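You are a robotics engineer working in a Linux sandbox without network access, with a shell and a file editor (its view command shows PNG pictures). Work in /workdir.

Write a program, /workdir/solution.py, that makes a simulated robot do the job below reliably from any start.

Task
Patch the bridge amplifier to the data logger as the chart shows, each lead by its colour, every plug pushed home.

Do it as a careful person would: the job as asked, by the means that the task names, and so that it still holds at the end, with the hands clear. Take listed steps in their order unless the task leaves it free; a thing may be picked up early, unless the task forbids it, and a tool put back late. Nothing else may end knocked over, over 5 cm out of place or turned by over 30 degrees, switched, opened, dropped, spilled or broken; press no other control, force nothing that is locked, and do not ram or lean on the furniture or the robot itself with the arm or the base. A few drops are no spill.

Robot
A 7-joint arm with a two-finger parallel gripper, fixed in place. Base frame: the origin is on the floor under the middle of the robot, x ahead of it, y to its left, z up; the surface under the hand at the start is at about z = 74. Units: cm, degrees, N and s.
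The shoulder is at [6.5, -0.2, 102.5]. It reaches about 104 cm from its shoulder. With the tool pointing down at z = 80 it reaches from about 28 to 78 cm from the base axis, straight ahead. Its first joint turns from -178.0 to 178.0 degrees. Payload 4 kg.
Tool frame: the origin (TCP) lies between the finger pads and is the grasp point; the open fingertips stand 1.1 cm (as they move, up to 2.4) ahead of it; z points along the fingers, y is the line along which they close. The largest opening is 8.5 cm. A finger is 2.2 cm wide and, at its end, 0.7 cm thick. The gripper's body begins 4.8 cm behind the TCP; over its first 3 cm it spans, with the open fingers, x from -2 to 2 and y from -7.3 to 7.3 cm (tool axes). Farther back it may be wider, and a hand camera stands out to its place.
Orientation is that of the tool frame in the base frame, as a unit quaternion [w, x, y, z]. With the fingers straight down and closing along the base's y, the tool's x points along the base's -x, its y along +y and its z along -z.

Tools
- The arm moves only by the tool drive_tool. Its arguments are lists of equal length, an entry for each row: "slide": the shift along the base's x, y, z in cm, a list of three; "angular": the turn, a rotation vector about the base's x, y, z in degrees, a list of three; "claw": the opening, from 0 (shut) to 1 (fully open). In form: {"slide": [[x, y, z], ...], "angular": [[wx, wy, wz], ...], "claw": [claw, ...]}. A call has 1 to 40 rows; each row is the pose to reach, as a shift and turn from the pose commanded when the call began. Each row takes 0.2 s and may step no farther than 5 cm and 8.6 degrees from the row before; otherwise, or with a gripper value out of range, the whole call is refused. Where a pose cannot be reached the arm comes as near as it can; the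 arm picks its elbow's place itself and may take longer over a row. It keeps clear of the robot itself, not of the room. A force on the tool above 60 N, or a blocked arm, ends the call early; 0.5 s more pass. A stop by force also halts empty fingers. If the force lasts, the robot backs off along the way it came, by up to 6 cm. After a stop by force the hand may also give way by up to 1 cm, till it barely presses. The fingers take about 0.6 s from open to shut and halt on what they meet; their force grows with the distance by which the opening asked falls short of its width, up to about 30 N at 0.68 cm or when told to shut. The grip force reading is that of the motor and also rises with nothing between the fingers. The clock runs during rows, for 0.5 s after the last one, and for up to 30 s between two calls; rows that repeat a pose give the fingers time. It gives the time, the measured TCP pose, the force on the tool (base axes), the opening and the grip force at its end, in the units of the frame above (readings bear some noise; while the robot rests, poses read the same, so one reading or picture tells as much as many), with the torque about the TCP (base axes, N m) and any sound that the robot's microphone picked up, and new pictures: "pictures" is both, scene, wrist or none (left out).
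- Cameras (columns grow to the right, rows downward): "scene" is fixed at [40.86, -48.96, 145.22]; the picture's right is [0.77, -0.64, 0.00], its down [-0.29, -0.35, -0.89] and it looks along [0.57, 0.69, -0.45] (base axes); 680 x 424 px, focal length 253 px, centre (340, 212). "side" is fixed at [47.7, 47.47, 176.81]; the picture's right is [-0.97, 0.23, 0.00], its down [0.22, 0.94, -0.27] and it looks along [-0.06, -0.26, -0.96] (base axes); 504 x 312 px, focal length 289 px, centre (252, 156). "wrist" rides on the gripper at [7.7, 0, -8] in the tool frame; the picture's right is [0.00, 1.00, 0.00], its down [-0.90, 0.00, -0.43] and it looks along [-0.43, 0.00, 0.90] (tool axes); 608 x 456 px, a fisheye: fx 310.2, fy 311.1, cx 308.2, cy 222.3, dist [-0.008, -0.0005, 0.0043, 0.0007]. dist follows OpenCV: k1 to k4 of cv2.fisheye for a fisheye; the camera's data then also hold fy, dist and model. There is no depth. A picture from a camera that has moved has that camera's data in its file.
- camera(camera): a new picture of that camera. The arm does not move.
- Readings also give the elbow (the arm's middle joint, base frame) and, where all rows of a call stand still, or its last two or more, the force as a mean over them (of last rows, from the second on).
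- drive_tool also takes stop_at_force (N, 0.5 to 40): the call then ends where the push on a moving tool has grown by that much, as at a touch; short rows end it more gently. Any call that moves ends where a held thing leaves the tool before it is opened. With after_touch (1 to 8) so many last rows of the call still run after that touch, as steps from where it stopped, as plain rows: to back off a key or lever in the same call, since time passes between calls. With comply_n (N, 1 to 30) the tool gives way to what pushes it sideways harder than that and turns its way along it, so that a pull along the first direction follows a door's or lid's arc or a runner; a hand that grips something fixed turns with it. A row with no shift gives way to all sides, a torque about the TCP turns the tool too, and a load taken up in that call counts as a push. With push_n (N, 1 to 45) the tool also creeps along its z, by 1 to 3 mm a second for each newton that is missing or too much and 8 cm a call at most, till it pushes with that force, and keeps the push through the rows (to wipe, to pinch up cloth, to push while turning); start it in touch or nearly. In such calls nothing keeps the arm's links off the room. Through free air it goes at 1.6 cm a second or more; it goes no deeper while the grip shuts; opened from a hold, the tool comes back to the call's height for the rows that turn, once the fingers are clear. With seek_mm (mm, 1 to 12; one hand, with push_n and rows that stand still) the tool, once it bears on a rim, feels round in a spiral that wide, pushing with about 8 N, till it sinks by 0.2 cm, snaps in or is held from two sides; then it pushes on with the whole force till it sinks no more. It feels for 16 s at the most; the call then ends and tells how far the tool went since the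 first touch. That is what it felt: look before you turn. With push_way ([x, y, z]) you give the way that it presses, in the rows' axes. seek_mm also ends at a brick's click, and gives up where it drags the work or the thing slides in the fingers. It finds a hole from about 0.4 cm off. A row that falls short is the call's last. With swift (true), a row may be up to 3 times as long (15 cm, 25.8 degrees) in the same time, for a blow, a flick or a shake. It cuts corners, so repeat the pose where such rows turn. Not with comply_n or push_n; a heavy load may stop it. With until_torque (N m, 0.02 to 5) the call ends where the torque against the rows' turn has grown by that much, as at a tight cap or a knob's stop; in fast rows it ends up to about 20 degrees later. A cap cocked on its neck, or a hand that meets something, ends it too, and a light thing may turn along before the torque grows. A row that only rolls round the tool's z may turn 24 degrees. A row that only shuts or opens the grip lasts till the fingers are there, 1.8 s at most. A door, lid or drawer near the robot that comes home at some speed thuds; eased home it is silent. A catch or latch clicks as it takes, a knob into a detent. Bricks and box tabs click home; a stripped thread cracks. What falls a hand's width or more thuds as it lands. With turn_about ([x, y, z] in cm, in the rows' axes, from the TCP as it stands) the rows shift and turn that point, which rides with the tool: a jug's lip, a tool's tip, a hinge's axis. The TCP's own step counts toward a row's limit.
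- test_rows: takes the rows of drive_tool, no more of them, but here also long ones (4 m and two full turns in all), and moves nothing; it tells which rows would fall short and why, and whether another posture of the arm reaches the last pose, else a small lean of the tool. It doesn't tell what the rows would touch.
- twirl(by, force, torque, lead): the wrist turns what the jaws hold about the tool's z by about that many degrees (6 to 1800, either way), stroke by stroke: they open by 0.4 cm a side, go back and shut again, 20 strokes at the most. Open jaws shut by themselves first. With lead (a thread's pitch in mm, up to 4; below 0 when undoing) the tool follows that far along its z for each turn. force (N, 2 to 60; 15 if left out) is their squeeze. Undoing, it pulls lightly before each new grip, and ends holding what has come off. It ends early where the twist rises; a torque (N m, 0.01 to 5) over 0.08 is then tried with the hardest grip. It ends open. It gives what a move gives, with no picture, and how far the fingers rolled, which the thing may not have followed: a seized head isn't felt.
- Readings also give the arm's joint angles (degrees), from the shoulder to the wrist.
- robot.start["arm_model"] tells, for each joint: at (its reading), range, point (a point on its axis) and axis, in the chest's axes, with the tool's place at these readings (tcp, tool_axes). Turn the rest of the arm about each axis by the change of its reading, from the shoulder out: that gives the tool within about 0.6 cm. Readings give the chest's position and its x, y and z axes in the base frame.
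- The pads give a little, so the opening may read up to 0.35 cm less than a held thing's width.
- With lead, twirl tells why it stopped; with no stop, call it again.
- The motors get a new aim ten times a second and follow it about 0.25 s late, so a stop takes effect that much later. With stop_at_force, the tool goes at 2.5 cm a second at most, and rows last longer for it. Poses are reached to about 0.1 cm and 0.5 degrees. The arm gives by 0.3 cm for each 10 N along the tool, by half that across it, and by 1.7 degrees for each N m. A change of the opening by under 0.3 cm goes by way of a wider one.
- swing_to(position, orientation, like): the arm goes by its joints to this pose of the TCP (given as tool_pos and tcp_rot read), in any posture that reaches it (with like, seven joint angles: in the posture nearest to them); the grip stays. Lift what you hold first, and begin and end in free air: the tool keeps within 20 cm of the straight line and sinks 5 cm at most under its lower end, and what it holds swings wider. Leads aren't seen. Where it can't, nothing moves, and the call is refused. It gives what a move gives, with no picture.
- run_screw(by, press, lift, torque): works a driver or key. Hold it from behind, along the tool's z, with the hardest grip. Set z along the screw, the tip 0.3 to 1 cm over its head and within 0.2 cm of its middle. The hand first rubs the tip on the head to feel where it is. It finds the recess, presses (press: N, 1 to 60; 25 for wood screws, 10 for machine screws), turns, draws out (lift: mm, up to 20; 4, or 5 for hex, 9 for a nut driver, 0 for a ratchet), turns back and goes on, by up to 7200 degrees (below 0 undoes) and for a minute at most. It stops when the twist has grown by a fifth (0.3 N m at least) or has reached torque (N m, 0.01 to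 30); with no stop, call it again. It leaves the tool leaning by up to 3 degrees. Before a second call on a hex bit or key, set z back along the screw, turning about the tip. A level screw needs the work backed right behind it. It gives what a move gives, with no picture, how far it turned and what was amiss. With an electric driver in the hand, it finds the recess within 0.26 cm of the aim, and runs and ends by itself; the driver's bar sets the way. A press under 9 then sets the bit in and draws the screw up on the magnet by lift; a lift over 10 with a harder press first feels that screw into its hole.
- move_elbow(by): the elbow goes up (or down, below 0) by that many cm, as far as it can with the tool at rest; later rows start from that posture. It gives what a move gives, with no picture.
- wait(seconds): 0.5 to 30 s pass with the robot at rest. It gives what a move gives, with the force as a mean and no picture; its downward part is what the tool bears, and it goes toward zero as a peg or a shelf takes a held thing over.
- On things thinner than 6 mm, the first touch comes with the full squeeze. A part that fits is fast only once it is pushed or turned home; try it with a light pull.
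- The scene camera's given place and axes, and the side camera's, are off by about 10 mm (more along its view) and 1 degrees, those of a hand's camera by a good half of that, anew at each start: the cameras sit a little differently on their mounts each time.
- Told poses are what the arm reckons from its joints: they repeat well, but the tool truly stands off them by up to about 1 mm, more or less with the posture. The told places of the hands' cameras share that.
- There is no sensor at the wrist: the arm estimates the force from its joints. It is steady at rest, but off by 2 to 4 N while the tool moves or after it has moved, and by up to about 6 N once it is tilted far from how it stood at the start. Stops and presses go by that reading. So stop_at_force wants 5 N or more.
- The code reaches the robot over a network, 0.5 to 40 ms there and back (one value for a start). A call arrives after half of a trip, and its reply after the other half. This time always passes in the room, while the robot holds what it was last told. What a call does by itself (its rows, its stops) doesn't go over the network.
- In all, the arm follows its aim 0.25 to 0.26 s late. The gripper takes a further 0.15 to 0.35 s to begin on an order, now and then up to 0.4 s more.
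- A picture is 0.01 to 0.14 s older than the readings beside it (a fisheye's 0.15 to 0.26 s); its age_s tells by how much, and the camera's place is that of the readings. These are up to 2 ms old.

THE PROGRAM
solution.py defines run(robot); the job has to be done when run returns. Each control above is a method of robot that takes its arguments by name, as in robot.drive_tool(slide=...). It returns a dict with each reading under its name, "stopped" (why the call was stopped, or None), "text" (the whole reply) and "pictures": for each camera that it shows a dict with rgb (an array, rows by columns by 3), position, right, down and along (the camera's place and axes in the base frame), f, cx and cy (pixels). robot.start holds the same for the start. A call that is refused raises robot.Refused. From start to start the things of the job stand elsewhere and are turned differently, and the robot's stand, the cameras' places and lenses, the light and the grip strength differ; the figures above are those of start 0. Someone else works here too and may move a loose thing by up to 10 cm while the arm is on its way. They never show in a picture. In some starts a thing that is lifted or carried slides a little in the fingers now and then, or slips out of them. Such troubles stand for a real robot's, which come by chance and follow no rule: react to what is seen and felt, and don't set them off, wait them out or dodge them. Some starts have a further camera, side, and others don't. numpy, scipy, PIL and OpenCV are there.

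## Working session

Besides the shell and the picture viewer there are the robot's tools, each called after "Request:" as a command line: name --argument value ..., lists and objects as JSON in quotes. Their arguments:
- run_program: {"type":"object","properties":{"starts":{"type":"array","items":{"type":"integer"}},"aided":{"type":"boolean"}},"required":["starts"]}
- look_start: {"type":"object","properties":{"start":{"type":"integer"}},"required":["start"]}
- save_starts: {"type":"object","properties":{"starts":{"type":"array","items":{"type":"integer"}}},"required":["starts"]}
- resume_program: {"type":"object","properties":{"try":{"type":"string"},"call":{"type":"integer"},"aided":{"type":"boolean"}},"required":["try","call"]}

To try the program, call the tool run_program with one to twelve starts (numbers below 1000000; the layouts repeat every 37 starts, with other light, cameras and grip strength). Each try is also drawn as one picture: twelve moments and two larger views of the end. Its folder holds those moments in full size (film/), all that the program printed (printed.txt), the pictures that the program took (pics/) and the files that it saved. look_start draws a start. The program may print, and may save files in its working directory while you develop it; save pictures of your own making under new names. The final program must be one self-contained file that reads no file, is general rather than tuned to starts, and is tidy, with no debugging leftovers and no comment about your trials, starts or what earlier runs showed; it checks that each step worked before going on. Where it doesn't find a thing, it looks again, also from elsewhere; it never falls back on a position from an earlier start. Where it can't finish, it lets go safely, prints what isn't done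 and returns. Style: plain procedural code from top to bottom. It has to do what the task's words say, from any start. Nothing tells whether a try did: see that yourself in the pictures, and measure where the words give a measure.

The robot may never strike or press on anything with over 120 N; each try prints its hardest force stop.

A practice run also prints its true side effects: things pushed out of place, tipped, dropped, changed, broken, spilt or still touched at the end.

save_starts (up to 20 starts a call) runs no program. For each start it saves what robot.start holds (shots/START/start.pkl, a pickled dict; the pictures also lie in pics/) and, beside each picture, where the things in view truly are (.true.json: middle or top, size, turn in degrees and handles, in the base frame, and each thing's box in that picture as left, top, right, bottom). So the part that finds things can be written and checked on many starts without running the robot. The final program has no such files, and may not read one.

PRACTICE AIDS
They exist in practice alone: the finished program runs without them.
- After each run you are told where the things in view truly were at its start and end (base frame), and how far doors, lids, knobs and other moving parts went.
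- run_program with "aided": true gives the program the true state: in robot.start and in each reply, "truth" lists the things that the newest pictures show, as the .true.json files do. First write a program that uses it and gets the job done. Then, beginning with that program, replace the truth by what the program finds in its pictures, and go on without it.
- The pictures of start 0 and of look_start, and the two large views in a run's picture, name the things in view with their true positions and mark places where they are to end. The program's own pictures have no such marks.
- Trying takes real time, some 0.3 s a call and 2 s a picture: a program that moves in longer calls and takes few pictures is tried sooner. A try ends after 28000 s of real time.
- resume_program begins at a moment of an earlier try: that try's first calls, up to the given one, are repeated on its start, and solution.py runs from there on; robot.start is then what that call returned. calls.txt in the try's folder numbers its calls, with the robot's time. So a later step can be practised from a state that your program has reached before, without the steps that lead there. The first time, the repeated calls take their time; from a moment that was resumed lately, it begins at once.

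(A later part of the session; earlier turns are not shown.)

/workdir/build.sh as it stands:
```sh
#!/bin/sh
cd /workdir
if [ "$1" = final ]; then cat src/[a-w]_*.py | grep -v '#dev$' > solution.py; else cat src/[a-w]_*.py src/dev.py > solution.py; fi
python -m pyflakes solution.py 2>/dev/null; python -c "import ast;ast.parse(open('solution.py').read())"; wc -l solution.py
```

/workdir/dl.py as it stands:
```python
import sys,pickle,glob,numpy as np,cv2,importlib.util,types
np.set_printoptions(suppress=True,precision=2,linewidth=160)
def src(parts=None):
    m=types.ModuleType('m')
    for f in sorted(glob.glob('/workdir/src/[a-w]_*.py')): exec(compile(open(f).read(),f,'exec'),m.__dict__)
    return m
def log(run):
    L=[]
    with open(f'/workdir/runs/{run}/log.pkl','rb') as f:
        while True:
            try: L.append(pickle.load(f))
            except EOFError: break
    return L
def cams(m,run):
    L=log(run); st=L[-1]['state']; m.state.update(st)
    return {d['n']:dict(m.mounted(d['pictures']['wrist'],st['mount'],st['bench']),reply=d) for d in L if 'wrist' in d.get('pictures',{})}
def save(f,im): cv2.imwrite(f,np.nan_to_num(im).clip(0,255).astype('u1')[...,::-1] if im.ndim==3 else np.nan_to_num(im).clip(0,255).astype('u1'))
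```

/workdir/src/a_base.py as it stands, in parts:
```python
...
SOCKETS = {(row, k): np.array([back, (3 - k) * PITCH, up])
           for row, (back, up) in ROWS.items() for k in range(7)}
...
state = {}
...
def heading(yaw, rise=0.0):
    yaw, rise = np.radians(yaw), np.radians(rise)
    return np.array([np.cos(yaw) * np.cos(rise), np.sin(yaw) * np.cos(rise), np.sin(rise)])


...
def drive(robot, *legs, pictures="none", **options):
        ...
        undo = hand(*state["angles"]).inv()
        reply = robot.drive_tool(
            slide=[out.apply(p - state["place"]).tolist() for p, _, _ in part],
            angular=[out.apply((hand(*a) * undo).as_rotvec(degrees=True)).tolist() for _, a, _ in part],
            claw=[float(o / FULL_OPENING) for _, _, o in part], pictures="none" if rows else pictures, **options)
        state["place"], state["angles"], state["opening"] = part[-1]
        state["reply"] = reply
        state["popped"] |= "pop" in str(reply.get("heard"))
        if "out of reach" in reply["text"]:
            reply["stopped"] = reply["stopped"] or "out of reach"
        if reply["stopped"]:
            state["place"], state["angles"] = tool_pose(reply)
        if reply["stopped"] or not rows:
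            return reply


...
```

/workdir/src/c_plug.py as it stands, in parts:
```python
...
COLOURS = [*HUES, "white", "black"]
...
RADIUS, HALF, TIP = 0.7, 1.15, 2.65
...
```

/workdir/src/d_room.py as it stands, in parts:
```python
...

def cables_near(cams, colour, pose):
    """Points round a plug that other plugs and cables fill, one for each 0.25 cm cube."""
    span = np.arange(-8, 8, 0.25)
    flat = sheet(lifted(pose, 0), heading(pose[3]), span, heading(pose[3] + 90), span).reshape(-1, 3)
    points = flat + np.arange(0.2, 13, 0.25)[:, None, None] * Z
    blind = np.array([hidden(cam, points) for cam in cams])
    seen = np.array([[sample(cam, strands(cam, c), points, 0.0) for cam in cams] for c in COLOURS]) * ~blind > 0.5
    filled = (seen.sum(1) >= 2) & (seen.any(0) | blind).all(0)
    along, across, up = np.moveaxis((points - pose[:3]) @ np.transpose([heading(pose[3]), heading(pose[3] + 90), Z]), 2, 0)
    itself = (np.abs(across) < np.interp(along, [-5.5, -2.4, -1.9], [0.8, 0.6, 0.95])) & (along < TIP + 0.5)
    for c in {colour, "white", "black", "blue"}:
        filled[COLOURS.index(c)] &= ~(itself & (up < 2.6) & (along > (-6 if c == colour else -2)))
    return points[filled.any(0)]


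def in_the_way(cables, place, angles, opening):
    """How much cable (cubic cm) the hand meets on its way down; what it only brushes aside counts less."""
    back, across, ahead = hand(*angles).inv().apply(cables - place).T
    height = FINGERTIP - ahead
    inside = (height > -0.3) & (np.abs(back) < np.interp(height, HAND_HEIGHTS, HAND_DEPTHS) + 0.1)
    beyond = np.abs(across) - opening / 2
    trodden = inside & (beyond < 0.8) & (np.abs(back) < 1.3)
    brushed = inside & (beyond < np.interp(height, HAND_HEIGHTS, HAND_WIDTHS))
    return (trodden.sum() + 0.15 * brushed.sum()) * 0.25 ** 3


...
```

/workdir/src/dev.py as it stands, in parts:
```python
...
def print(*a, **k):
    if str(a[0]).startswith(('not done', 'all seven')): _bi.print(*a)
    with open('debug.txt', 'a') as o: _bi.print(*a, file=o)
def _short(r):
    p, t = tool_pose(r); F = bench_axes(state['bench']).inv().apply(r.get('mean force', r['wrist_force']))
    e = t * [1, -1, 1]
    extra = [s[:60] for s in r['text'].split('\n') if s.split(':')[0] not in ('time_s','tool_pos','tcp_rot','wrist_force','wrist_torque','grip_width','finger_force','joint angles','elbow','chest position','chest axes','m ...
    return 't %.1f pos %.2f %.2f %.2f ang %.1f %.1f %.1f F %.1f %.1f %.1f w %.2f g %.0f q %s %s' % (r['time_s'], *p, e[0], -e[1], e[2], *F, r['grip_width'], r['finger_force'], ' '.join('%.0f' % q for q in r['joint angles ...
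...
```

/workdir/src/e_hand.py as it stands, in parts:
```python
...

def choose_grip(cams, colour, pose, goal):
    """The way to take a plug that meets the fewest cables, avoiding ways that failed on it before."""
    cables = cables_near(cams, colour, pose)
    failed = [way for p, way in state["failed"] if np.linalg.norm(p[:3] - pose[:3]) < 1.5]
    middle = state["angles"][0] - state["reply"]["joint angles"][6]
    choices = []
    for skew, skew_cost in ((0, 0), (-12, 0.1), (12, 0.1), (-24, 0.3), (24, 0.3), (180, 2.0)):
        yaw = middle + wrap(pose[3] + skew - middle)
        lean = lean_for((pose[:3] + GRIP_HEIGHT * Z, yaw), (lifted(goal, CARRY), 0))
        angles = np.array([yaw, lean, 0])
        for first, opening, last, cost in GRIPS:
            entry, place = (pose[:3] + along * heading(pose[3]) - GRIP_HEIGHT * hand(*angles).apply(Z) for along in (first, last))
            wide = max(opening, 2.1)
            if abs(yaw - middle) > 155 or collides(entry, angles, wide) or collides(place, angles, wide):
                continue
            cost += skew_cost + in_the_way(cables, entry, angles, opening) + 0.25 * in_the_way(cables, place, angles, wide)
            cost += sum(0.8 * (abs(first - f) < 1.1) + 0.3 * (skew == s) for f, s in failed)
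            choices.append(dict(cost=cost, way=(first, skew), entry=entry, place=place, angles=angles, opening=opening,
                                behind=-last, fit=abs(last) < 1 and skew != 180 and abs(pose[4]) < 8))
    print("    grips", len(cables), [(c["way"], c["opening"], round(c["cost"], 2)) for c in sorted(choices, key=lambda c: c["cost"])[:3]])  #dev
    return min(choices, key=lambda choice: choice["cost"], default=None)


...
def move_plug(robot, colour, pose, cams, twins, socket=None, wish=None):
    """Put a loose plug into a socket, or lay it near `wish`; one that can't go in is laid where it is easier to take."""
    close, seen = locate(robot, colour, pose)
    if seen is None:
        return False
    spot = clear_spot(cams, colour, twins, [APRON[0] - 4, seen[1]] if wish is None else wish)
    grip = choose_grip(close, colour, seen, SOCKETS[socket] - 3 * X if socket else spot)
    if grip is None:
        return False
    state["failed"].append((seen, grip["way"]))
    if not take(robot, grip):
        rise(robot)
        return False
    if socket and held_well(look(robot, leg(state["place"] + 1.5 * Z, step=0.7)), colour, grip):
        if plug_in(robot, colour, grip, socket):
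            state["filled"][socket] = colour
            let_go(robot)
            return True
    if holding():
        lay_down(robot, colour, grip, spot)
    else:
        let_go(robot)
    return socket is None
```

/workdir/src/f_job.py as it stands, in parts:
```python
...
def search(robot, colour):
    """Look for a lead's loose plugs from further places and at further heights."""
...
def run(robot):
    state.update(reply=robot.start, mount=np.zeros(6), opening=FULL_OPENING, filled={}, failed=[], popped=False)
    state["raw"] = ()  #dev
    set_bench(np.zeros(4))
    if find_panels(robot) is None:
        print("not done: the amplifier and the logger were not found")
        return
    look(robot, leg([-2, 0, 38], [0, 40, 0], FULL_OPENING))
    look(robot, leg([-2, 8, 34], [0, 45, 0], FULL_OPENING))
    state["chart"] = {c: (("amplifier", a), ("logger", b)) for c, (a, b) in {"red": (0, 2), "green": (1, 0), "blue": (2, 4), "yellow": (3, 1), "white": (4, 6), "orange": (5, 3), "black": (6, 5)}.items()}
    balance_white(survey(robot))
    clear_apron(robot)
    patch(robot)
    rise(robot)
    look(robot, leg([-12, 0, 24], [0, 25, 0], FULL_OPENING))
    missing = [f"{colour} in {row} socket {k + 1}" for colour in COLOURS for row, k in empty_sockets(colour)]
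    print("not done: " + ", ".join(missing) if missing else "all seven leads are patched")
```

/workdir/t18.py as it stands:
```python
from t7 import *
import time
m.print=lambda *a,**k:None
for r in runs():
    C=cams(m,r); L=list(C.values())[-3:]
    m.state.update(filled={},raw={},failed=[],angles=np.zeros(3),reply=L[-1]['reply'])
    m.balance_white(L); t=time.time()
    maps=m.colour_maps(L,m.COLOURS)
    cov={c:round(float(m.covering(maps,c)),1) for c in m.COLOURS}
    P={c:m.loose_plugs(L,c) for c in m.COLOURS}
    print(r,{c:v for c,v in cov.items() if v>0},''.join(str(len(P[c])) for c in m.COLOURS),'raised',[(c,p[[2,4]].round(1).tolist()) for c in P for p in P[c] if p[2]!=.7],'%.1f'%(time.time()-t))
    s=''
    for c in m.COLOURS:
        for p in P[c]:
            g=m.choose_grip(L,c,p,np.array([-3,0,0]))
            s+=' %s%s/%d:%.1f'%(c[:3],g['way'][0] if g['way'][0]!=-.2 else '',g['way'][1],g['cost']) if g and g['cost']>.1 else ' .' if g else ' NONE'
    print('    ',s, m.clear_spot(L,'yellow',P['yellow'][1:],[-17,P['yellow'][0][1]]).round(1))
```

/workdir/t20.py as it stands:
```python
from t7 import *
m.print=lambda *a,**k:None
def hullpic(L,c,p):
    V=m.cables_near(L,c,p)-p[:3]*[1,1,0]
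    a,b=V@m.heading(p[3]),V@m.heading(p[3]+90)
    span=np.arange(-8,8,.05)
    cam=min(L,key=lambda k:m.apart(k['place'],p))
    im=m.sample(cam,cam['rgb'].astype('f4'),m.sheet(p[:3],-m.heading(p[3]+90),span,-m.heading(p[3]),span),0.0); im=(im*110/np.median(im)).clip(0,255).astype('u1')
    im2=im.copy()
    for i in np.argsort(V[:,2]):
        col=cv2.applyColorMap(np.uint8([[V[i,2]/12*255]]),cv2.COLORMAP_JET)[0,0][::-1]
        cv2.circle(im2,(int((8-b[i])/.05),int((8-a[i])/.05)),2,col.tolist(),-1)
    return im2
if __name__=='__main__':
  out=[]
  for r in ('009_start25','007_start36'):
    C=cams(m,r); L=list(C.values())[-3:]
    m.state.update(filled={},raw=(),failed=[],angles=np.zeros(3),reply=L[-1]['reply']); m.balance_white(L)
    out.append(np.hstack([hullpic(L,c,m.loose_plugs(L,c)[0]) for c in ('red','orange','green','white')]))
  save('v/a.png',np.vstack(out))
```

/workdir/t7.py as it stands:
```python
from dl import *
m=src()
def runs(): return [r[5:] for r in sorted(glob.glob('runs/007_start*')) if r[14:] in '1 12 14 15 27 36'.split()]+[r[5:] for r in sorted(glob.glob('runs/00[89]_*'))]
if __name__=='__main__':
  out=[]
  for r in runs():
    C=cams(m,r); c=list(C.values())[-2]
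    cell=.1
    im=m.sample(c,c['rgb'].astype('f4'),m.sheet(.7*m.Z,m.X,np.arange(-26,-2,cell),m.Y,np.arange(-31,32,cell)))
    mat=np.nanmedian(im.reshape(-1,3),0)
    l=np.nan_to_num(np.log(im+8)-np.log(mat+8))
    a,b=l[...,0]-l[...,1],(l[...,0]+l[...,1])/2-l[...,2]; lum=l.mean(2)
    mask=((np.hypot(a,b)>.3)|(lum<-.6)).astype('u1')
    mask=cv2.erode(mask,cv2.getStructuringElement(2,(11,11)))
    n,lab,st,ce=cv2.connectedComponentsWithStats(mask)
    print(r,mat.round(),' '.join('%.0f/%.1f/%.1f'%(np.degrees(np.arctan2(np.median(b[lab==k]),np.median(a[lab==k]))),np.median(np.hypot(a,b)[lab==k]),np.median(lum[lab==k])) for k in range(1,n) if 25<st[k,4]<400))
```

View /workdir/v/a.png

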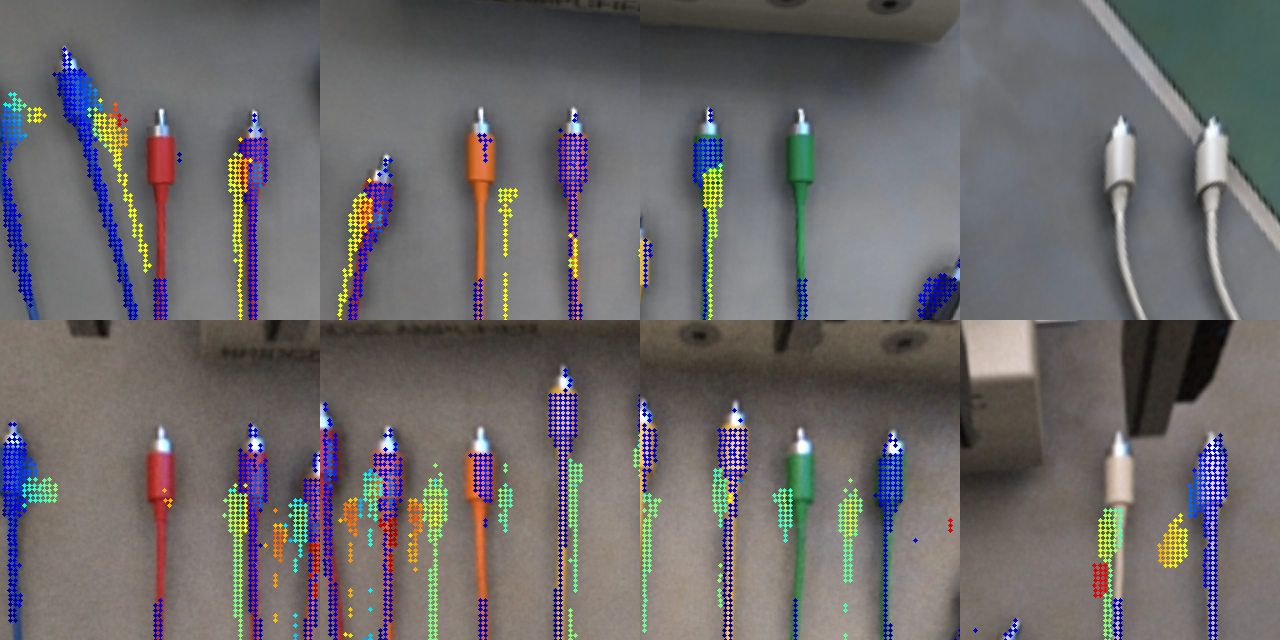

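```bash
cd /workdir && python - <<'E'
s=open('src/d_room.py').read()
a=s.index('    filled = (seen.sum(1)'); b=s.index('def in_the_way')
s=s[:a]+'''    low = (seen.sum(1) >= 2).any(0) & (seen.any(0) | blind).all(0) & (points[..., 2] < 1.9)
    tops = np.array([max([0] + [SOCKETS[s][2] + 3 for s, held in state["filled"].items() if held == c]) for c in COLOURS])
    high = ((seen.sum(1) >= 2) & (seen | blind).all(1) & (points[..., 2] < tops[:, None, None])).any(0)
    along, across, up = np.moveaxis((points - pose[:3]) @ np.transpose([heading(pose[3]), heading(pose[3] + 90), Z]), 2, 0)
    width = np.interp(along, [-6.5, -2.6, -1.9], [0.9, 0.6, 0.95])
    itself = (np.abs(across) < width) & (along > -6.5) & (along < TIP + 0.5) & (up < 2.2)
    return points[(low | high) & ~itself]


'''+s[b:]
s=s.replace('def cables_near(cams, colour, pose):','def cables_near(cams, pose):')
open('src/d_room.py','w').write(s)
s=open('src/e_hand.py').read()
s=s.replace('cables_near(cams, colour, pose)','cables_near(cams, pose)').replace('def choose_grip(cams, colour, pose, goal)','def choose_grip(cams, pose, goal)').replace('choose_grip(close, colour, seen','choose_grip(close, seen')
open('src/e_hand.py','w').write(s)
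E
sed -i 's/choose_grip(L,c,p/choose_grip(L,p/; s/if p\[2\]!=.7/if p[2]>.75/; s/, m.clear_spot.*$/)/; s/for r in runs():/for r in runs()[::2]:/' t18.py; sed -i 's/cables_near(L,c,p)/cables_near(L,p)/' t20.py; python t18.py 2>&1 | cut -c1-230; ./build.sh
```

```text
007_start1 {'red': 1.0, 'orange': 1.0, 'blue': 0.5, 'black': 1.0} 2222222 raised [('white', [1.0, 1.4])] 6.9
      . . . . . . . . blu-0.8/12:0.4 blu-1.6/0:0.3 . . bla-1.6/0:0.5 bla1.5/0:0.5
007_start14 {'red': 0.1, 'orange': 0.1, 'blue': 1.0, 'black': 0.2} 1222222 raised [] 7.1
      . . . . . . . blu-2.8/0:0.4 blu4.2/0:0.7 . whi-3.4/12:2.6 . bla/0:0.2
007_start27 {'orange': 0.8, 'yellow': 1.0, 'black': 0.2} 2222222 raised [] 6.4
      . . . ora-2.8/0:0.4 . . . . blu-3.4/-12:2.6 . whi-2.8/0:0.7 whi1.5/0:0.5 . .
008_start16 {} 2222222 raised [] 6.7
      red1.5/0:0.4 red1.5/0:0.2 . . . . . . . . whi-2.8/12:0.7 whi/0:0.2 . bla-2.8/-12:1.2
008_start2 {'red': 0.1, 'orange': 0.5, 'white': 1.0, 'black': 0.4} 2222222 raised [] 6.7
      . . . . . . gre1.5/0:0.2 . . . . . . .
008_start29 {'blue': 1.0, 'white': 0.9} 2222222 raised [('red', [1.0, 2.5]), ('red', [1.1, 4.5])] 5.9
      red/0:0.3 . . . . . . . blu-2.8/0:0.6 blu2.8/0:0.4 . . . bla0.4/12:0.2
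009_start18 {'orange': 1.0, 'yellow': 1.0, 'blue': 0.2, 'white': 1.0} 2222222 raised [] 7.2
      . . ora-2.8/0:0.4 . . . . . . NONE . . . .
009_start28 {'red': 0.3, 'orange': 1.0} 2222121 raised [] 6.5
      . red2.8/0:0.6 . . . . . . . . . bla-0.8/0:0.1
009_start32 {} 2222222 raised [] 6.3
      . . . . . . . . blu/0:0.2 blu2.8/0:0.5 . . . bla0.4/12:0.4
009_start35 {'red': 1.0, 'orange': 1.0, 'blue': 0.9} 2222222 raised [] 7.8
      red2.8/0:0.4 red0.4/0:0.2 . . . . . . . . . . . .
915 solution.py
```

Request:
run_program --starts '[0,1,12,18,25,28]' --aided true

```text
start 0: the program ran to its end; ended at 1734 s after 741 calls; force stops 0; side effects: none; picture: runs/011_start0/film.png
truly, at the start (base frame, cm): red lead middle [22.5, 46.1, 74.3]; red plug middle [24.6, 56.0, 74.7], turned 156.0 degrees; red plug middle [28.8, 54.2, 74.7], turned 154.0 degrees; green lead middle [37.8, 12.0, 74.5]; green plug middle [41.8, 21.5, 74.7], turned 146.0 degrees; green plug middle [46.1, 17.9, 74.7], turned 140.0 degrees; blue lead middle [21.7, 35.9, 74.3]; blue plug middle [26.6, 44.6, 74.7], turned 139.0 degrees; blue plug middle [29.5, 42.4, 74.7], turned 142.0 degrees; yellow lead middle [40.9, 21.3, 74.3]; yellow plug middle [43.6, 31.1, 74.7], turned 151.0 degrees; yellow plug middle [47.7, 28.9, 74.7], turned 152.0 degrees; white lead middle [55.7, 8.6, 74.3]; white plug middle [64.1, 14.8, 74.7], turned 103.0 degrees; white plug middle [65.1, 10.3, 74.7], turned 103.0 degrees; orange lead middle [33.5, 28.5, 74.3]
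truly, at the end (base frame, cm): red lead middle [37.2, 37.5, 79.7]; red plug middle [45.9, 42.5, 84.2], turned 134.0 degrees; red plug middle [35.6, 45.2, 77.4], turned 135.0 degrees; green lead middle [36.4, 38.9, 78.0]; green plug middle [38.8, 41.9, 77.4], turned 135.0 degrees; green plug middle [39.4, 49.0, 84.1], turned 137.0 degrees; blue lead middle [44.0, 30.4, 79.0]; blue plug middle [52.4, 36.1, 84.2], turned 133.0 degrees; blue plug middle [42.1, 38.6, 77.4], turned 136.0 degrees; yellow lead middle [37.5, 35.9, 79.6]; yellow plug middle [42.7, 45.8, 84.2], turned -45.0 degrees; yellow plug middle [45.3, 35.4, 77.4], turned -45.0 degrees; white lead middle [39.6, 6.3, 74.3]; white plug middle [44.5, 15.8, 74.7], turned 133.0 degrees; white plug middle [46.6, 12.4, 74.7], turned 135.0 degrees; orange lead middle [42.8, 29.3, 79.7]
not done: white in amplifier socket 5, white in logger socket 7

start 1: the program ran to its end; ended at 1454 s after 590 calls; force stops 0; side effects: patch white lead a on the floor; patch white lead b on the floor; picture: runs/011_start1/film.png
truly, at the start (base frame, cm): red lead middle [29.8, 58.6, 74.5]; red plug middle [29.7, 69.0, 74.7], turned 160.0 degrees; red plug middle [34.0, 67.5, 74.7], turned 160.0 degrees; green lead middle [47.1, 28.5, 74.8]; green plug middle [49.6, 38.2, 74.7], turned 154.0 degrees; green plug middle [53.9, 36.1, 74.7], turned 155.0 degrees; blue lead middle [22.0, 51.4, 74.3]; blue plug middle [26.8, 60.4, 74.7], turned 139.0 degrees; blue plug middle [30.3, 57.4, 74.7], turned 139.0 degrees; yellow lead middle [34.8, 29.6, 74.3]; yellow plug middle [40.2, 38.3, 74.7], turned 135.0 degrees; yellow plug middle [43.4, 35.0, 74.7], turned 135.0 degrees; white lead middle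 [58.1, 11.2, 74.3]; white plug middle [62.1, 20.5, 74.7], turned 143.0 degrees; white plug middle [65.8, 17.8, 74.7], turned 144.0 degrees; orange lead middle [30.2, 44.7, 74.3]
truly, at the end (base frame, cm): red lead middle [41.5, 49.0, 76.4]; red plug middle [39.1, 55.8, 77.4], turned 135.0 degrees; red plug middle [37.0, 57.9, 74.7], turned -149.0 degrees; green lead middle [38.6, 49.4, 79.1]; green plug middle [42.3, 52.5, 77.4], turned 135.0 degrees; green plug middle [43.0, 59.6, 84.2], turned 135.0 degrees; blue lead middle [44.9, 41.6, 80.8]; blue plug middle [56.0, 46.7, 84.2], turned 135.0 degrees; blue plug middle [45.6, 49.3, 77.4], turned 135.0 degrees; yellow lead middle [41.2, 49.1, 78.0]; yellow plug middle [48.8, 46.0, 77.4], turned 134.0 degrees; yellow plug middle [46.3, 56.3, 84.1], turned 139.0 degrees; white lead middle [34.4, 6.2, 0.7]; white plug middle [33.2, 16.9, 0.7], turned 10.0 degrees; white plug middle [43.7, 8.7, 0.7], turned -80.0 degrees; orange lead middle [45.8, 40.3, 80.7]
not done: red in logger socket 3, white in amplifier socket 5, white in logger socket 7

start 12: the program ran to its end; ended at 1688 s after 713 calls; force stops 0; side effects: none; picture: runs/011_start12/film.png
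truly, at the start (base frame, cm): red lead middle [13.4, 43.8, 74.3]; red plug middle [22.0, 49.4, 74.7], turned 110.0 degrees; red plug middle [23.5, 45.0, 74.7], turned 110.0 degrees; green lead middle [44.1, 24.7, 74.3]; green plug middle [48.0, 34.1, 74.7], turned 145.0 degrees; green plug middle [51.7, 31.4, 74.7], turned 145.0 degrees; blue lead middle [21.3, 51.3, 74.5]; blue plug middle [26.5, 60.0, 74.7], turned 133.0 degrees; blue plug middle [29.7, 56.6, 74.7], turned 133.0 degrees; yellow lead middle [36.5, 32.1, 74.3]; yellow plug middle [40.2, 41.6, 74.7], turned 146.0 degrees; yellow plug middle [44.0, 39.0, 74.7], turned 146.0 degrees; white lead middle [52.3, 10.4, 74.3]; white plug middle [56.4, 19.7, 74.7], turned 143.0 degrees; white plug middle [60.1, 16.9, 74.7], turned 143.0 degrees; orange lead middle [23.8, 35.9, 74.3]
truly, at the end (base frame, cm): red lead middle [36.0, 43.6, 81.0]; red plug middle [45.9, 49.6, 84.2], turned 135.0 degrees; red plug middle [35.5, 52.2, 77.4], turned 135.0 degrees; green lead middle [33.0, 47.1, 79.2]; green plug middle [38.8, 49.0, 77.4], turned 135.0 degrees; green plug middle [39.4, 56.0, 84.2], turned 137.0 degrees; blue lead middle [42.2, 37.8, 79.5]; blue plug middle [52.4, 43.1, 84.1], turned 133.0 degrees; blue plug middle [42.1, 45.7, 77.4], turned 135.0 degrees; yellow lead middle [37.1, 44.8, 78.8]; yellow plug middle [45.3, 42.5, 77.4], turned 135.0 degrees; yellow plug middle [42.7, 52.9, 84.2], turned 135.0 degrees; white lead middle [76.0, 31.9, 74.9]; white plug middle [82.9, 38.3, 74.7], turned -41.0 degrees; white plug middle [85.0, 35.9, 74.7], turned -76.0 degrees; orange lead middle [42.7, 36.8, 79.1]
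not done: white in amplifier socket 5, white in logger socket 7

start 18: the program ran to its end; ended at 1778 s after 771 calls; force stops 0; side effects: none; picture: runs/011_start18/film.png
truly, at the start (base frame, cm): red lead middle [49.5, -14.5, 74.3]; red plug middle [59.1, -18.0, 74.7], turned 57.0 degrees; red plug middle [56.6, -21.9, 74.7], turned 57.0 degrees; green lead middle [34.2, -31.9, 74.3]; green plug middle [41.7, -38.8, 74.7], turned 34.0 degrees; green plug middle [37.9, -41.4, 74.7], turned 34.0 degrees; blue lead middle [62.4, -17.9, 74.3]; blue plug middle [70.7, -21.6, 74.7], turned 71.0 degrees; blue plug middle [69.2, -25.9, 74.7], turned 71.0 degrees; yellow lead middle [43.9, -20.3, 74.9]; yellow plug middle [46.7, -29.1, 74.7], turned -156.0 degrees; yellow plug middle [43.0, -30.3, 74.7], turned 172.0 degrees; white lead middle [21.2, -45.0, 74.3]; white plug middle [27.2, -53.4, 74.7], turned 19.0 degrees; white plug middle [22.8, -54.9, 74.7], turned 26.0 degrees; orange lead middle [41.4, -19.5, 74.3]
truly, at the end (base frame, cm): red lead middle [52.3, -30.9, 78.5]; red plug middle [56.7, -38.8, 84.2], turned 43.0 degrees; red plug middle [59.3, -28.5, 77.4], turned 45.0 degrees; green lead middle [53.7, -25.9, 80.1]; green plug middle [56.1, -31.7, 77.4], turned 44.0 degrees; green plug middle [63.1, -32.4, 84.2], turned 47.0 degrees; blue lead middle [47.4, -36.6, 78.6]; blue plug middle [52.8, -35.0, 77.4], turned 46.0 degrees; blue plug middle [50.1, -45.3, 84.1], turned 45.0 degrees; yellow lead middle [48.9, -32.2, 79.1]; yellow plug middle [49.6, -38.2, 77.4], turned 44.0 degrees; yellow plug middle [59.9, -35.6, 84.2], turned 45.0 degrees; white lead middle [18.7, -35.5, 74.3]; white plug middle [29.3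, -37.9, 74.7], turned 54.0 degrees; white plug middle [21.2, -47.0, 74.7], turned 23.0 degrees; orange lead middle [44.8, -36.8, 78.6]
not done: white in amplifier socket 5, white in logger socket 7

start 25: the program ran to its end; ended at 1897 s after 792 calls; force stops 0; side effects: none; picture: runs/011_start25/film.png
truly, at the start (base frame, cm): red lead middle [21.1, 40.2, 74.3]; red plug middle [27.6, 48.1, 74.7], turned 128.0 degrees; red plug middle [30.3, 44.4, 74.7], turned 127.0 degrees; green lead middle [44.6, 22.0, 74.3]; green plug middle [49.4, 31.0, 74.7], turned 139.0 degrees; green plug middle [52.9, 27.9, 74.7], turned 139.0 degrees; blue lead middle [19.4, 47.1, 74.3]; blue plug middle [23.8, 56.3, 74.7], turned 142.0 degrees; blue plug middle [27.4, 53.5, 74.7], turned 142.0 degrees; yellow lead middle [34.8, 23.9, 74.3]; yellow plug middle [39.9, 32.7, 74.7], turned 137.0 degrees; yellow plug middle [43.3, 29.5, 74.7], turned 137.0 degrees; white lead middle [61.1, 13.3, 74.3]; white plug middle [69.9, 18.9, 74.7], turned 96.0 degrees; white plug middle [70.5, 14.4, 74.7], turned 96.0 degrees; orange lead middle [31.2, 33.8, 74.3]
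truly, at the end (base frame, cm): red lead middle [39.7, 40.5, 79.9]; red plug middle [49.4, 46.1, 84.2], turned 135.0 degrees; red plug middle [39.1, 48.7, 77.4], turned 135.0 degrees; green lead middle [37.3, 43.3, 78.7]; green plug middle [42.3, 45.5, 77.4], turned 135.0 degrees; green plug middle [43.0, 52.6, 84.2], turned 135.0 degrees; blue lead middle [45.7, 34.2, 79.8]; blue plug middle [55.9, 39.6, 84.2], turned 132.0 degrees; blue plug middle [45.6, 42.2, 77.4], turned 136.0 degrees; yellow lead middle [39.8, 39.8, 79.3]; yellow plug middle [46.2, 49.4, 84.1], turned 131.0 degrees; yellow plug middle [48.8, 38.9, 77.4], turned 135.0 degrees; white lead middle [54.5, 4.4, 74.7]; white plug middle [55.9, 13.5, 74.7], turned 133.0 degrees; white plug middle [61.7, 12.3, 74.7], turned 135.0 degrees; orange lead middle [46.1, 33.2, 79.8]
not done: white in amplifier socket 5, white in logger socket 7

start 28: the program ran to its end; ended at 1939 s after 845 calls; force stops 0; side effects: none; picture: runs/011_start28/film.png
truly, at the start (base frame, cm): red lead middle [16.8, 32.9, 74.6]; red plug middle [23.9, 39.9, 74.7], turned -42.0 degrees; red plug middle [25.8, 35.8, 74.7], turned -79.0 degrees; green lead middle [39.9, 15.6, 74.4]; green plug middle [45.4, 23.6, 74.7], turned 139.0 degrees; green plug middle [48.9, 20.6, 74.7], turned 139.0 degrees; blue lead middle [25.6, 49.0, 74.3]; blue plug middle [28.3, 58.2, 74.7], turned 162.0 degrees; blue plug middle [32.7, 56.8, 74.7], turned 162.0 degrees; yellow lead middle [35.7, 21.7, 74.3]; yellow plug middle [37.8, 31.7, 74.7], turned 155.0 degrees; yellow plug middle [42.0, 29.8, 74.7], turned 155.0 degrees; white lead middle [61.5, 8.8, 74.3]; white plug middle [63.1, 18.9, 74.7],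 turned 158.0 degrees; white plug middle [67.4, 17.1, 74.7], turned 158.0 degrees; orange lead middle [21.4, 39.6, 74.3]
truly, at the end (base frame, cm): red lead middle [44.6, 22.5, 75.2]; red plug middle [45.8, 18.6, 74.8], turned 92.0 degrees; red plug middle [45.4, 16.7, 74.7], turned 87.0 degrees; green lead middle [34.0, 39.6, 78.4]; green plug middle [38.8, 41.9, 77.4], turned 135.0 degrees; green plug middle [39.4, 49.0, 84.2], turned 135.0 degrees; blue lead middle [44.4, 31.2, 78.3]; blue plug middle [42.1, 38.6, 77.4], turned 135.0 degrees; blue plug middle [52.4, 36.1, 84.2], turned -60.0 degrees; yellow lead middle [36.8, 37.1, 80.0]; yellow plug middle [45.3, 35.4, 77.4], turned 135.0 degrees; yellow plug middle [42.7, 45.8, 84.2], turned 135.0 degrees; white lead middle [41.1, 4.8, 74.3]; white plug middle [47.5, 13.2, 74.7], turned 131.0 degrees; white plug middle [49.5, 9.5, 74.7], turned 136.0 degrees; orange lead middle [48.5, 29.4, 78.2]
not done: red in amplifier socket 1, red in logger socket 3, white in amplifier socket 5, white in logger socket 7, black in amplifier socket 7, black in logger socket 6
```

```bash
cd /workdir && cat > ev.py <<'E'
import sys,re,glob
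# compact event list of a run: ev.py RUN [from [to]]
def events(r):
    n=0; out=[]
    for s in open(f'/workdir/runs/{r}/debug.txt'):
        s=s.rstrip()
        if s.startswith('  #'):
            n=int(s.split()[0][1:]); ex=s[s.index(' ['):] if ' [' in s else ''
            for k,t in (('pop','POP'),('left the tool','LEFT'),('out of reach','REACH'),('passed its limit','FORCE'),('thud','THUD'),('blocked','BLOCK')):
                if k in ex: out[-1]+=f' {t}#{n}'
        elif s.startswith(('job','clear')):
            w=s.replace("('amplifier', ",'A').replace("('logger', ",'L').replace('array','')
            P=[np.array(x.replace(',',' ').split(),float) for x in re.findall(r'\[([-\d., ]+)\]',w)]
            out.append(f'#{n} '+' '.join(w.split()[:3 if s[0]=="j" else 2]).rstrip(')')+' '+' '.join('(%.0f,%.0f%s,%.0f)'%(p[0],p[1],',z%.1f'%p[2] if p[2]>.8 else '',p[3]) for p in P))
        elif s.startswith('    grips'):
            g=re.search(r'\(\(([-\d.]+), ([-\d]+)\), ([\d.]+), ([\d.]+)',s)
            out[-1]+=' g:NONE' if not g else ' g' if float(g[4])<.05 else f' g{g[1]}/{g[2]}:{g[4]}'
        elif s.startswith('    held'):
            w=s.split(); out[-1]+=' h' if float(w[1])>.85 and abs(float(w[2])-1.4)<.08 else f' H{w[1]}/{w[2]}'
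        elif s.startswith('    push'): out[-1]+=' SNAP' if 'snap' in s else ' m'+s.split('depth ')[1].split()[0]
        elif s.startswith('    socket'):
            if not out[-1].split()[1].startswith('insp'): out.append(f'#{n} inspect')
            if 'LOST' in s or re.search(r'\) \w+ [1-9] ',s): out[-1]+=' '+re.sub(r"[(',)]",'',' '.join(s.split()[1:4]))
        elif s.startswith('    note'): out[-1]+=' '+s[9:]
        elif s.startswith(('not done','all seven','panels','chart')): out.append(f'#{n} '+s[:110])
    return out
import numpy as np
if __name__=='__main__':
    a=int(sys.argv[2]) if len(sys.argv)>2 else 0; b=int(sys.argv[3]) if len(sys.argv)>3 else 9999
    for r in sys.argv[1].split(','):
        print('==',r)
        print('\n'.join(e for e in events(r) if a<=int(e.split()[0][1:])<=b))
E
python ev.py 011_start0 0 480; python ev.py 011_start1
```

```text
== 011_start0
#8 panels: 60 sightings of sockets, error 0.13 px
#14 clear yellow (-5,-6,17) g
#28 clear orange (-5,2,6) g
#42 clear blue (-8,16,6) g
#56 clear orange (-12,9,-10) g
#72 job white A4 (-3,-28,z1.1,-32) (-5,-32,-30) g H0.83/1.39
#87 job green A1 (-16,-8,20) (-14,-13,13) g-2.8/0:0.71 h h SNAP
#104 job green L0 (-16,-9,-73) g1.5/12:0.43 h h SNAP
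#121 job red A0 (-0,25,19) (-2,29,17) g h h SNAP
#137 job red L2 (-11,23,43) g-0.2/0:0.16 h h SNAP
#153 job blue A2 (-16,15,-19) (-12,19,-20) g h h SNAP
#169 job blue L4 (-11,18,59) g1.5/0:0.21 h h SNAP
#186 job black A6 (-14,-18,9) (-14,-22,9) g h h SNAP
#202 job black L5 (-4,-25,-31) g h h SNAP
#218 job white A4 (-18,-28,7) (-14,-32,11)
#223 job yellow A3 (-16,0,-34) (-8,7,z0.9,3) g-2.8/0:1.21
#238 job yellow A3 (-18,5,-13) (-15,16,42) g-2.8/0:1.15 h h SNAP
#255 job yellow L1 (-13,16,100) g1.5/0:0.33 h h SNAP
#272 job orange A5 (-14,5,3) (-16,10,-2) g h h SNAP
#288 job orange L3 (-14,8,79) g4.2/12:0.97 h h SNAP
#305 job white A4 (-18,-28,7) (5,23,76)
#310 job white A4 (-18,-28,7) (5,23,76) g H0.81/1.39
#325 job white A4 (-17,-25,1) (-23,-33,16) g H0.81/1.39
#340 job white A4 (-17,-26,-2) (-16,-31,-3) g H0.83/1.39
#355 job white A4 (-17,-23,7) (5,23,76) g-0.8/-12:0.2 H0.75/1.39
#370 job white A4 (-17,-25,2) (-15,-27,-26) g2.8/12:0.53 H0.83/1.39
#386 job white A4 (-17,-22,2) (-16,-27,-39) g h H0.58/1.39
#403 job white A4 (-24,-20,62) (5,23,76) g1.5/0:0.22 H0.67/1.39
#419 job white A4 (-17,-20,4) (-16,-25,-43) g H0.81/1.39
#434 job white A4 (-15,-18,z1.0,4) (-15,-25,-48) g H0.83/1.39
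#449 job white A4 (-17,-25,-2) (5,23,76) g-1.6/-12:0.25 H0.81/1.39
#465 job white A4 (-20,-20,35) (-17,-25,-7) g H0.58/1.36
#480 job white A4 (-17,-21,2) (-16,-24,-35) g1.5/-24:0.45
== 011_start1
#8 panels: 60 sightings of sockets, error 0.11 px
#14 clear green (-5,-11,20) g
#28 clear green (-12,-8,-2) g
#42 clear orange (-6,14,-6) g
#56 clear orange (-10,8,13) g
#72 job green A1 (-17,-6,3) (-16,-17,-21) g h h SNAP
#88 job green L0 (-18,-13,-92) g2.8/0:0.4 h
#104 job green L0 (-17,-7,z1.0,-39) g4.2/-12:0.62 h
#120 job green L0 (-19,-6,-30) g0.4/0:0.08 h h SNAP
#136 job yellow A3 (-13,1,-0) (-13,-4,0) g
#150 job yellow A3 (-15,-3,20) (-17,-16,-20) g h h SNAP
#166 job yellow L1 (-15,-15,z1.1,-76) g1.5/0:0.41 h
#182 job yellow L1 (-17,-15,-40) g-0.2/0:0.18 h
#197 job yellow L1 (-17,-13,-33) g-1.6/-12:0.29 h h SNAP
#214 job orange A5 (-17,12,9) (-17,17,12) g h h SNAP
#230 job orange L3 (-17,7,81) g2.8/0:0.53 h h SNAP
#247 job black A6 (-16,-10,10) (-17,-7,0) g-1.6/12:0.25
#262 job black A6 (-15,-7,-11) (-17,2,4) g-0.2/0:0.1 h h SNAP
#278 job black L5 (-8,1,50) g-2.8/0:0.9 h h SNAP
#295 job white A4 (-10,-28,8) (-14,-33,-165) g h H0.64/1.4
#312 job white A4 (-19,-21,45) (-17,-28,-4) g H0.44/1.4 THUD#325
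#327 job blue A2 (-7,21,4) (-7,26,4) g-0.8/12:0.29 h h SNAP
#343 job blue L4 (-9,24,59) g-1.6/0:0.24 h h SNAP
#360 job red A0 (-9,14,70) (-0,-9,-6) g4.2/0:0.87 H0.81/1.36
#376 job red A0 (-14,13,49) (-13,1,-74) g-2.8/0:0.46 h h m0.81 m0.89 m0.89 m0.88 m0.87 m0.88 m0.89
#415 job red A0 (-2,13,58) (-14,12,-5) g-1.6/12:0.4
#430 job red A0 (-18,-1,52) (-11,-5,z1.3,-18)
#438 job white A4 (2,14,z4.8,-160) g:NONE
#443 job red A0 (-18,-1,52) (-11,-5,z1.3,-18) g-0.2/0:0.06 h h SNAP
#459 job red L2 (-1,16,77) g:NONE
#464 job red L2 (-5,11,z4.8,82)
#469 job red L2 (-5,11,z4.9,81)
#474 job red L2 (-5,11,z4.8,81)
#479 job red L2 (-5,11,z4.9,81)
#490 job white A4 (1,11,z6.6,171) (11,35,z4.0,-0)
#495 job red L2 (-5,11,z5.1,81)
#500 job white A4 (-26,33,179)
#508 job red L2 (-1,17,77) g:NONE
#513 job white A4 (-26,33,180)
#518 job red L2 (-5,11,z3.9,75)
#529 job white A4 (1,-9,z7.7,129) (1,11,z6.5,179)
#534 job red L2 (-5,11,z3.9,74)
#545 job white A4 (11,35,z4.0,0)
#550 job red L2 (-4,11,z3.4,71)
#555 job white A4 (-26,33,180)
#560 job red L2 (-5,11,z3.9,74)
#568 job white A4 (4,-2,163) (12,28,z4.0,-10)
#573 job red L2 (-5,11,z3.8,74)
#581 job white A4 (2,16,z5.4,57) g:NONE
#586 job red L2 (-1,16,76) g:NONE
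#590 not done: red in logger socket 3, white in amplifier socket 5, white in logger socket 7
```

```bash
cd /workdir && for s in 12 18 25 28; do python ev.py 011_start$s | grep -v "job white" | grep -v " g h h SNAP$" | grep -v "clear .* g$" | head -24; done; ls -la --time-style=full-iso runs/011_start*/solution.py runs/011_start*/state.pkl | cut -c40-
```

```text
== 011_start12
#8 panels: 60 sightings of sockets, error 0.10 px
#88 job green L0 (-17,-7,-84) g1.5/0:0.31 h h SNAP
#105 job yellow A3 (-15,2,-13) (-16,-2,-11) g
#135 job yellow L1 (-14,-16,-75) g1.5/0:0.41 h h SNAP
#168 job orange L3 (-17,7,83) g-2.8/0:0.57 h h SNAP
#201 job blue L4 (-13,25,68) g1.5/0:0.27 h h SNAP
#218 job red A0 (-15,17,-24) (-14,18,-35) g-2.8/0:1.0 h h SNAP
#235 job red L2 (-3,17,-7) g-3.4/0:2.56 H0.97/0.27
#250 job red L2 (-17,20,44) g-0.2/0:0.2 h h SNAP
#282 job black L5 (-17,-27,-76) g0.4/0:0.08 h h m0.88 m0.90 m0.89 m0.17 m0.19 m0.89 m0.18
#320 job black L5 (-5,-21,z1.0,-1)
#334 job black L5 (-2,-17,26) g-3.4/0:2.57 H1.0/0.27
#352 job black L5 (-3,2,z5.6,-145)
#381 job black L5 (-1,-18,5) g-0.8/24:0.42 h H0.56/1.39
#415 job black L5 (-16,-18,-40) g-0.2/0:0.11 h h SNAP
#713 not done: white in amplifier socket 5, white in logger socket 7
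== 011_start18
#8 panels: 57 sightings of sockets, error 0.10 px
#88 job green L0 (-18,-5,-87) g1.5/0:0.28 h h SNAP
#105 job red A0 (-15,15,-16) (-9,21,11) g-0.8/0:0.23 h h SNAP
#121 job red L2 (-7,20,24) g-0.8/0:0.19 h h SNAP
#153 job blue L4 (-16,16,132) g-0.2/0:0.09 h h SNAP
#185 job black L5 (-9,-24,-42) g-2.8/0:0.47 h h SNAP
#232 job yellow A3 (-15,-1,-30) (-14,5,23) g-0.2/0:0.07
#246 job yellow A3 (-18,3,-40) (-16,16,25) g0.4/-24:0.52
#271 job orange A5 (-18,5,-16) (-15,12,-12) g-2.8/-12:1.19 H0.89/0.55
#287 job yellow A3 (-16,3,-43) (-15,15,31) g h H0.67/1.36
#320 job orange A5 (-17,8,-1) (-16,10,-13) g-1.6/12:0.51 h h SNAP
#337 job orange L3 (-15,10,57) g-4.0/0:1.29 H0.42/0.55
#353 job orange L3 (-16,11,83) g-2.8/-12:0.52 h h SNAP
#370 job yellow A3 (-9,0,-2) (-11,-6,-25) g-4.0/0:0.87 h h SNAP
#387 job yellow L1 (-5,-7,-37) g-0.8/0:0.84 h h SNAP
#771 not done: white in amplifier socket 5, white in logger socket 7
== 011_start25
#8 panels: 59 sightings of sockets, error 0.10 px
#102 job green L0 (-20,-7,-98) g-1.6/0:0.44 h h SNAP
#119 job yellow A3 (-16,-1,5) (-17,2,-1) g
#149 job yellow L1 (-14,10,z1.2,70) g1.5/-12:0.51 h
#165 job yellow L1 (-17,10,z0.9,37) g-0.2/0:0.43 h h SNAP
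#197 job orange L3 (-17,6,82) g-2.8/-12:0.74 h h SNAP
#230 job black L5 (-12,-22,-58) g-0.8/0:0.15 h h SNAP
#279 job red L2 (-9,23,44) g-2.8/0:0.32 h h SNAP
#312 job blue L4 (-11,17,64) g1.5/12:0.3 h h SNAP
#792 not done: white in amplifier socket 5, white in logger socket 7
== 011_start28
#8 panels: 59 sightings of sockets, error 0.19 px
#88 job green L0 (-21,-10,-94) g-0.2/0:0.16 h h SNAP
#135 job blue L4 (-12,22,84) g1.5/0:0.28 h h SNAP
#152 job black A6 (-25,-1,98) g-4.0/0:0.45 H1.0/0.6
#183 job red A0 (-19,14,-28) (-19,19,12) g0.4/0:0.25 h h m0.29 m0.26 m0.66 m0.28 m0.70 m0.27 m0.29
#221 job yellow A3 (-15,1,-10) (-16,5,33) g
#251 job yellow L1 (-15,12,102) g1.5/0:0.33 h h SNAP
#284 job orange L3 (-20,13,z1.1,83) g1.5/-12:2.33 h h m2.00 m2.00 m2.00 m2.00 m2.00 m2.00 m2.00
#323 job orange L3 (-15,6,z1.0,37) g1.5/-12:0.97 h h m0.93 m0.86 m0.35 m0.33 m0.31 m0.79 m0.32
#378 job red A0 (-15,6,104) (-11,-6,z4.1,-67) g2.8/12:1.21
#403 job black L5 (-14,-7,114) g-0.2/0:0.16 h h m-0.04 m-0.04 SNAP
#425 job red A0 (-15,6,106) (-16,5,124) g4.2/-24:1.44
#440 job red A0 (-20,-4,46) (-26,-7,-168) g-0.2/24:0.3 h
#487 job red A0 (-18,-11,-27) (4,43,144) g2.8/0:0.91 H0.67/1.47
#503 job red A0 (-19,-8,-136) (-0,-9,-4)
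#517 job red A0 (-2,-9,z3.5,-4) (4,43,133)
#538 job red A0 (-0,-9,-4) (-20,-9,-139)
#561 job red A0 (-2,-9,z3.4,-4) (4,43,133) g-4.8/12:3.47 H0.11/0.21 LEFT#570
#590 job red A0 (-2,-10,z3.4,-3) (4,43,144)
#611 job red A0 (-2,-9,z3.3,-2) (4,43,137) g-4.8/0:4.28 H1.0/0.28 POP#620
#628 inspect amplifier 5 orange
#630 job orange A5 (-16,-4,150) g4.2/12:1.36 H0.5/1.47
#646 job orange A5 (-15,-5,-16) g2.8/0:0.76
23 12:23:31.480770688 +0000 runs/011_start0/solution.py
23 13:12:47.356422573 +0000 runs/011_start0/state.pkl
23 12:23:31.651653730 +0000 runs/011_start1/solution.py
23 13:06:38.928439118 +0000 runs/011_start1/state.pkl
23 12:23:00.458242322 +0000 runs/011_start12/solution.py
23 13:12:05.894320575 +0000 runs/011_start12/state.pkl
23 12:23:00.103770240 +0000 runs/011_start18/solution.py
23 13:13:24.043458503 +0000 runs/011_start18/state.pkl
23 12:23:00.050042006 +0000 runs/011_start25/solution.py
23 13:17:22.737824824 +0000 runs/011_start25/state.pkl
23 12:23:00.402875609 +0000 runs/011_start28/solution.py
23 13:31:41.408460271 +0000 runs/011_start28/state.pkl
```

```bash
cd /workdir && cat > ih2.py <<'E'
from dl import *
m=src()
# ih2.py RUN:n ... in-hand crops
out=[]
cache={}
for a in sys.argv[1:]:
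    r,ns=a.split(':')
    L=[d for d in log(r) if 'wrist' in d.get('pictures',{}) and d['grip_width']<1.9]
    for n in ns.split(','):
        d=next(d for d in L if d['n']>=int(n))
        im=d['pictures']['wrist']['rgb']; g=110/np.median(im[:200])
        im=cv2.resize((im[130:330,238:378][::-1,::-1]*g).clip(0,255).astype('u1'),None,fx=1.5,fy=1.5)
        cv2.putText(im,str(d['n']),(4,18),0,.6,(255,255,0)); out.append(im)
n=min(8,len(out))
while len(out)%n: out.append(out[0]*0)
save('v/a.png',np.vstack([np.hstack(out[i:i+n]) for i in range(0,len(out),n)]))
E
python ih2.py 011_start0:72,310,386,395,403,465,186,195 011_start1:295,304,312,360,376,385,88,166
```

```text
(no output)
```

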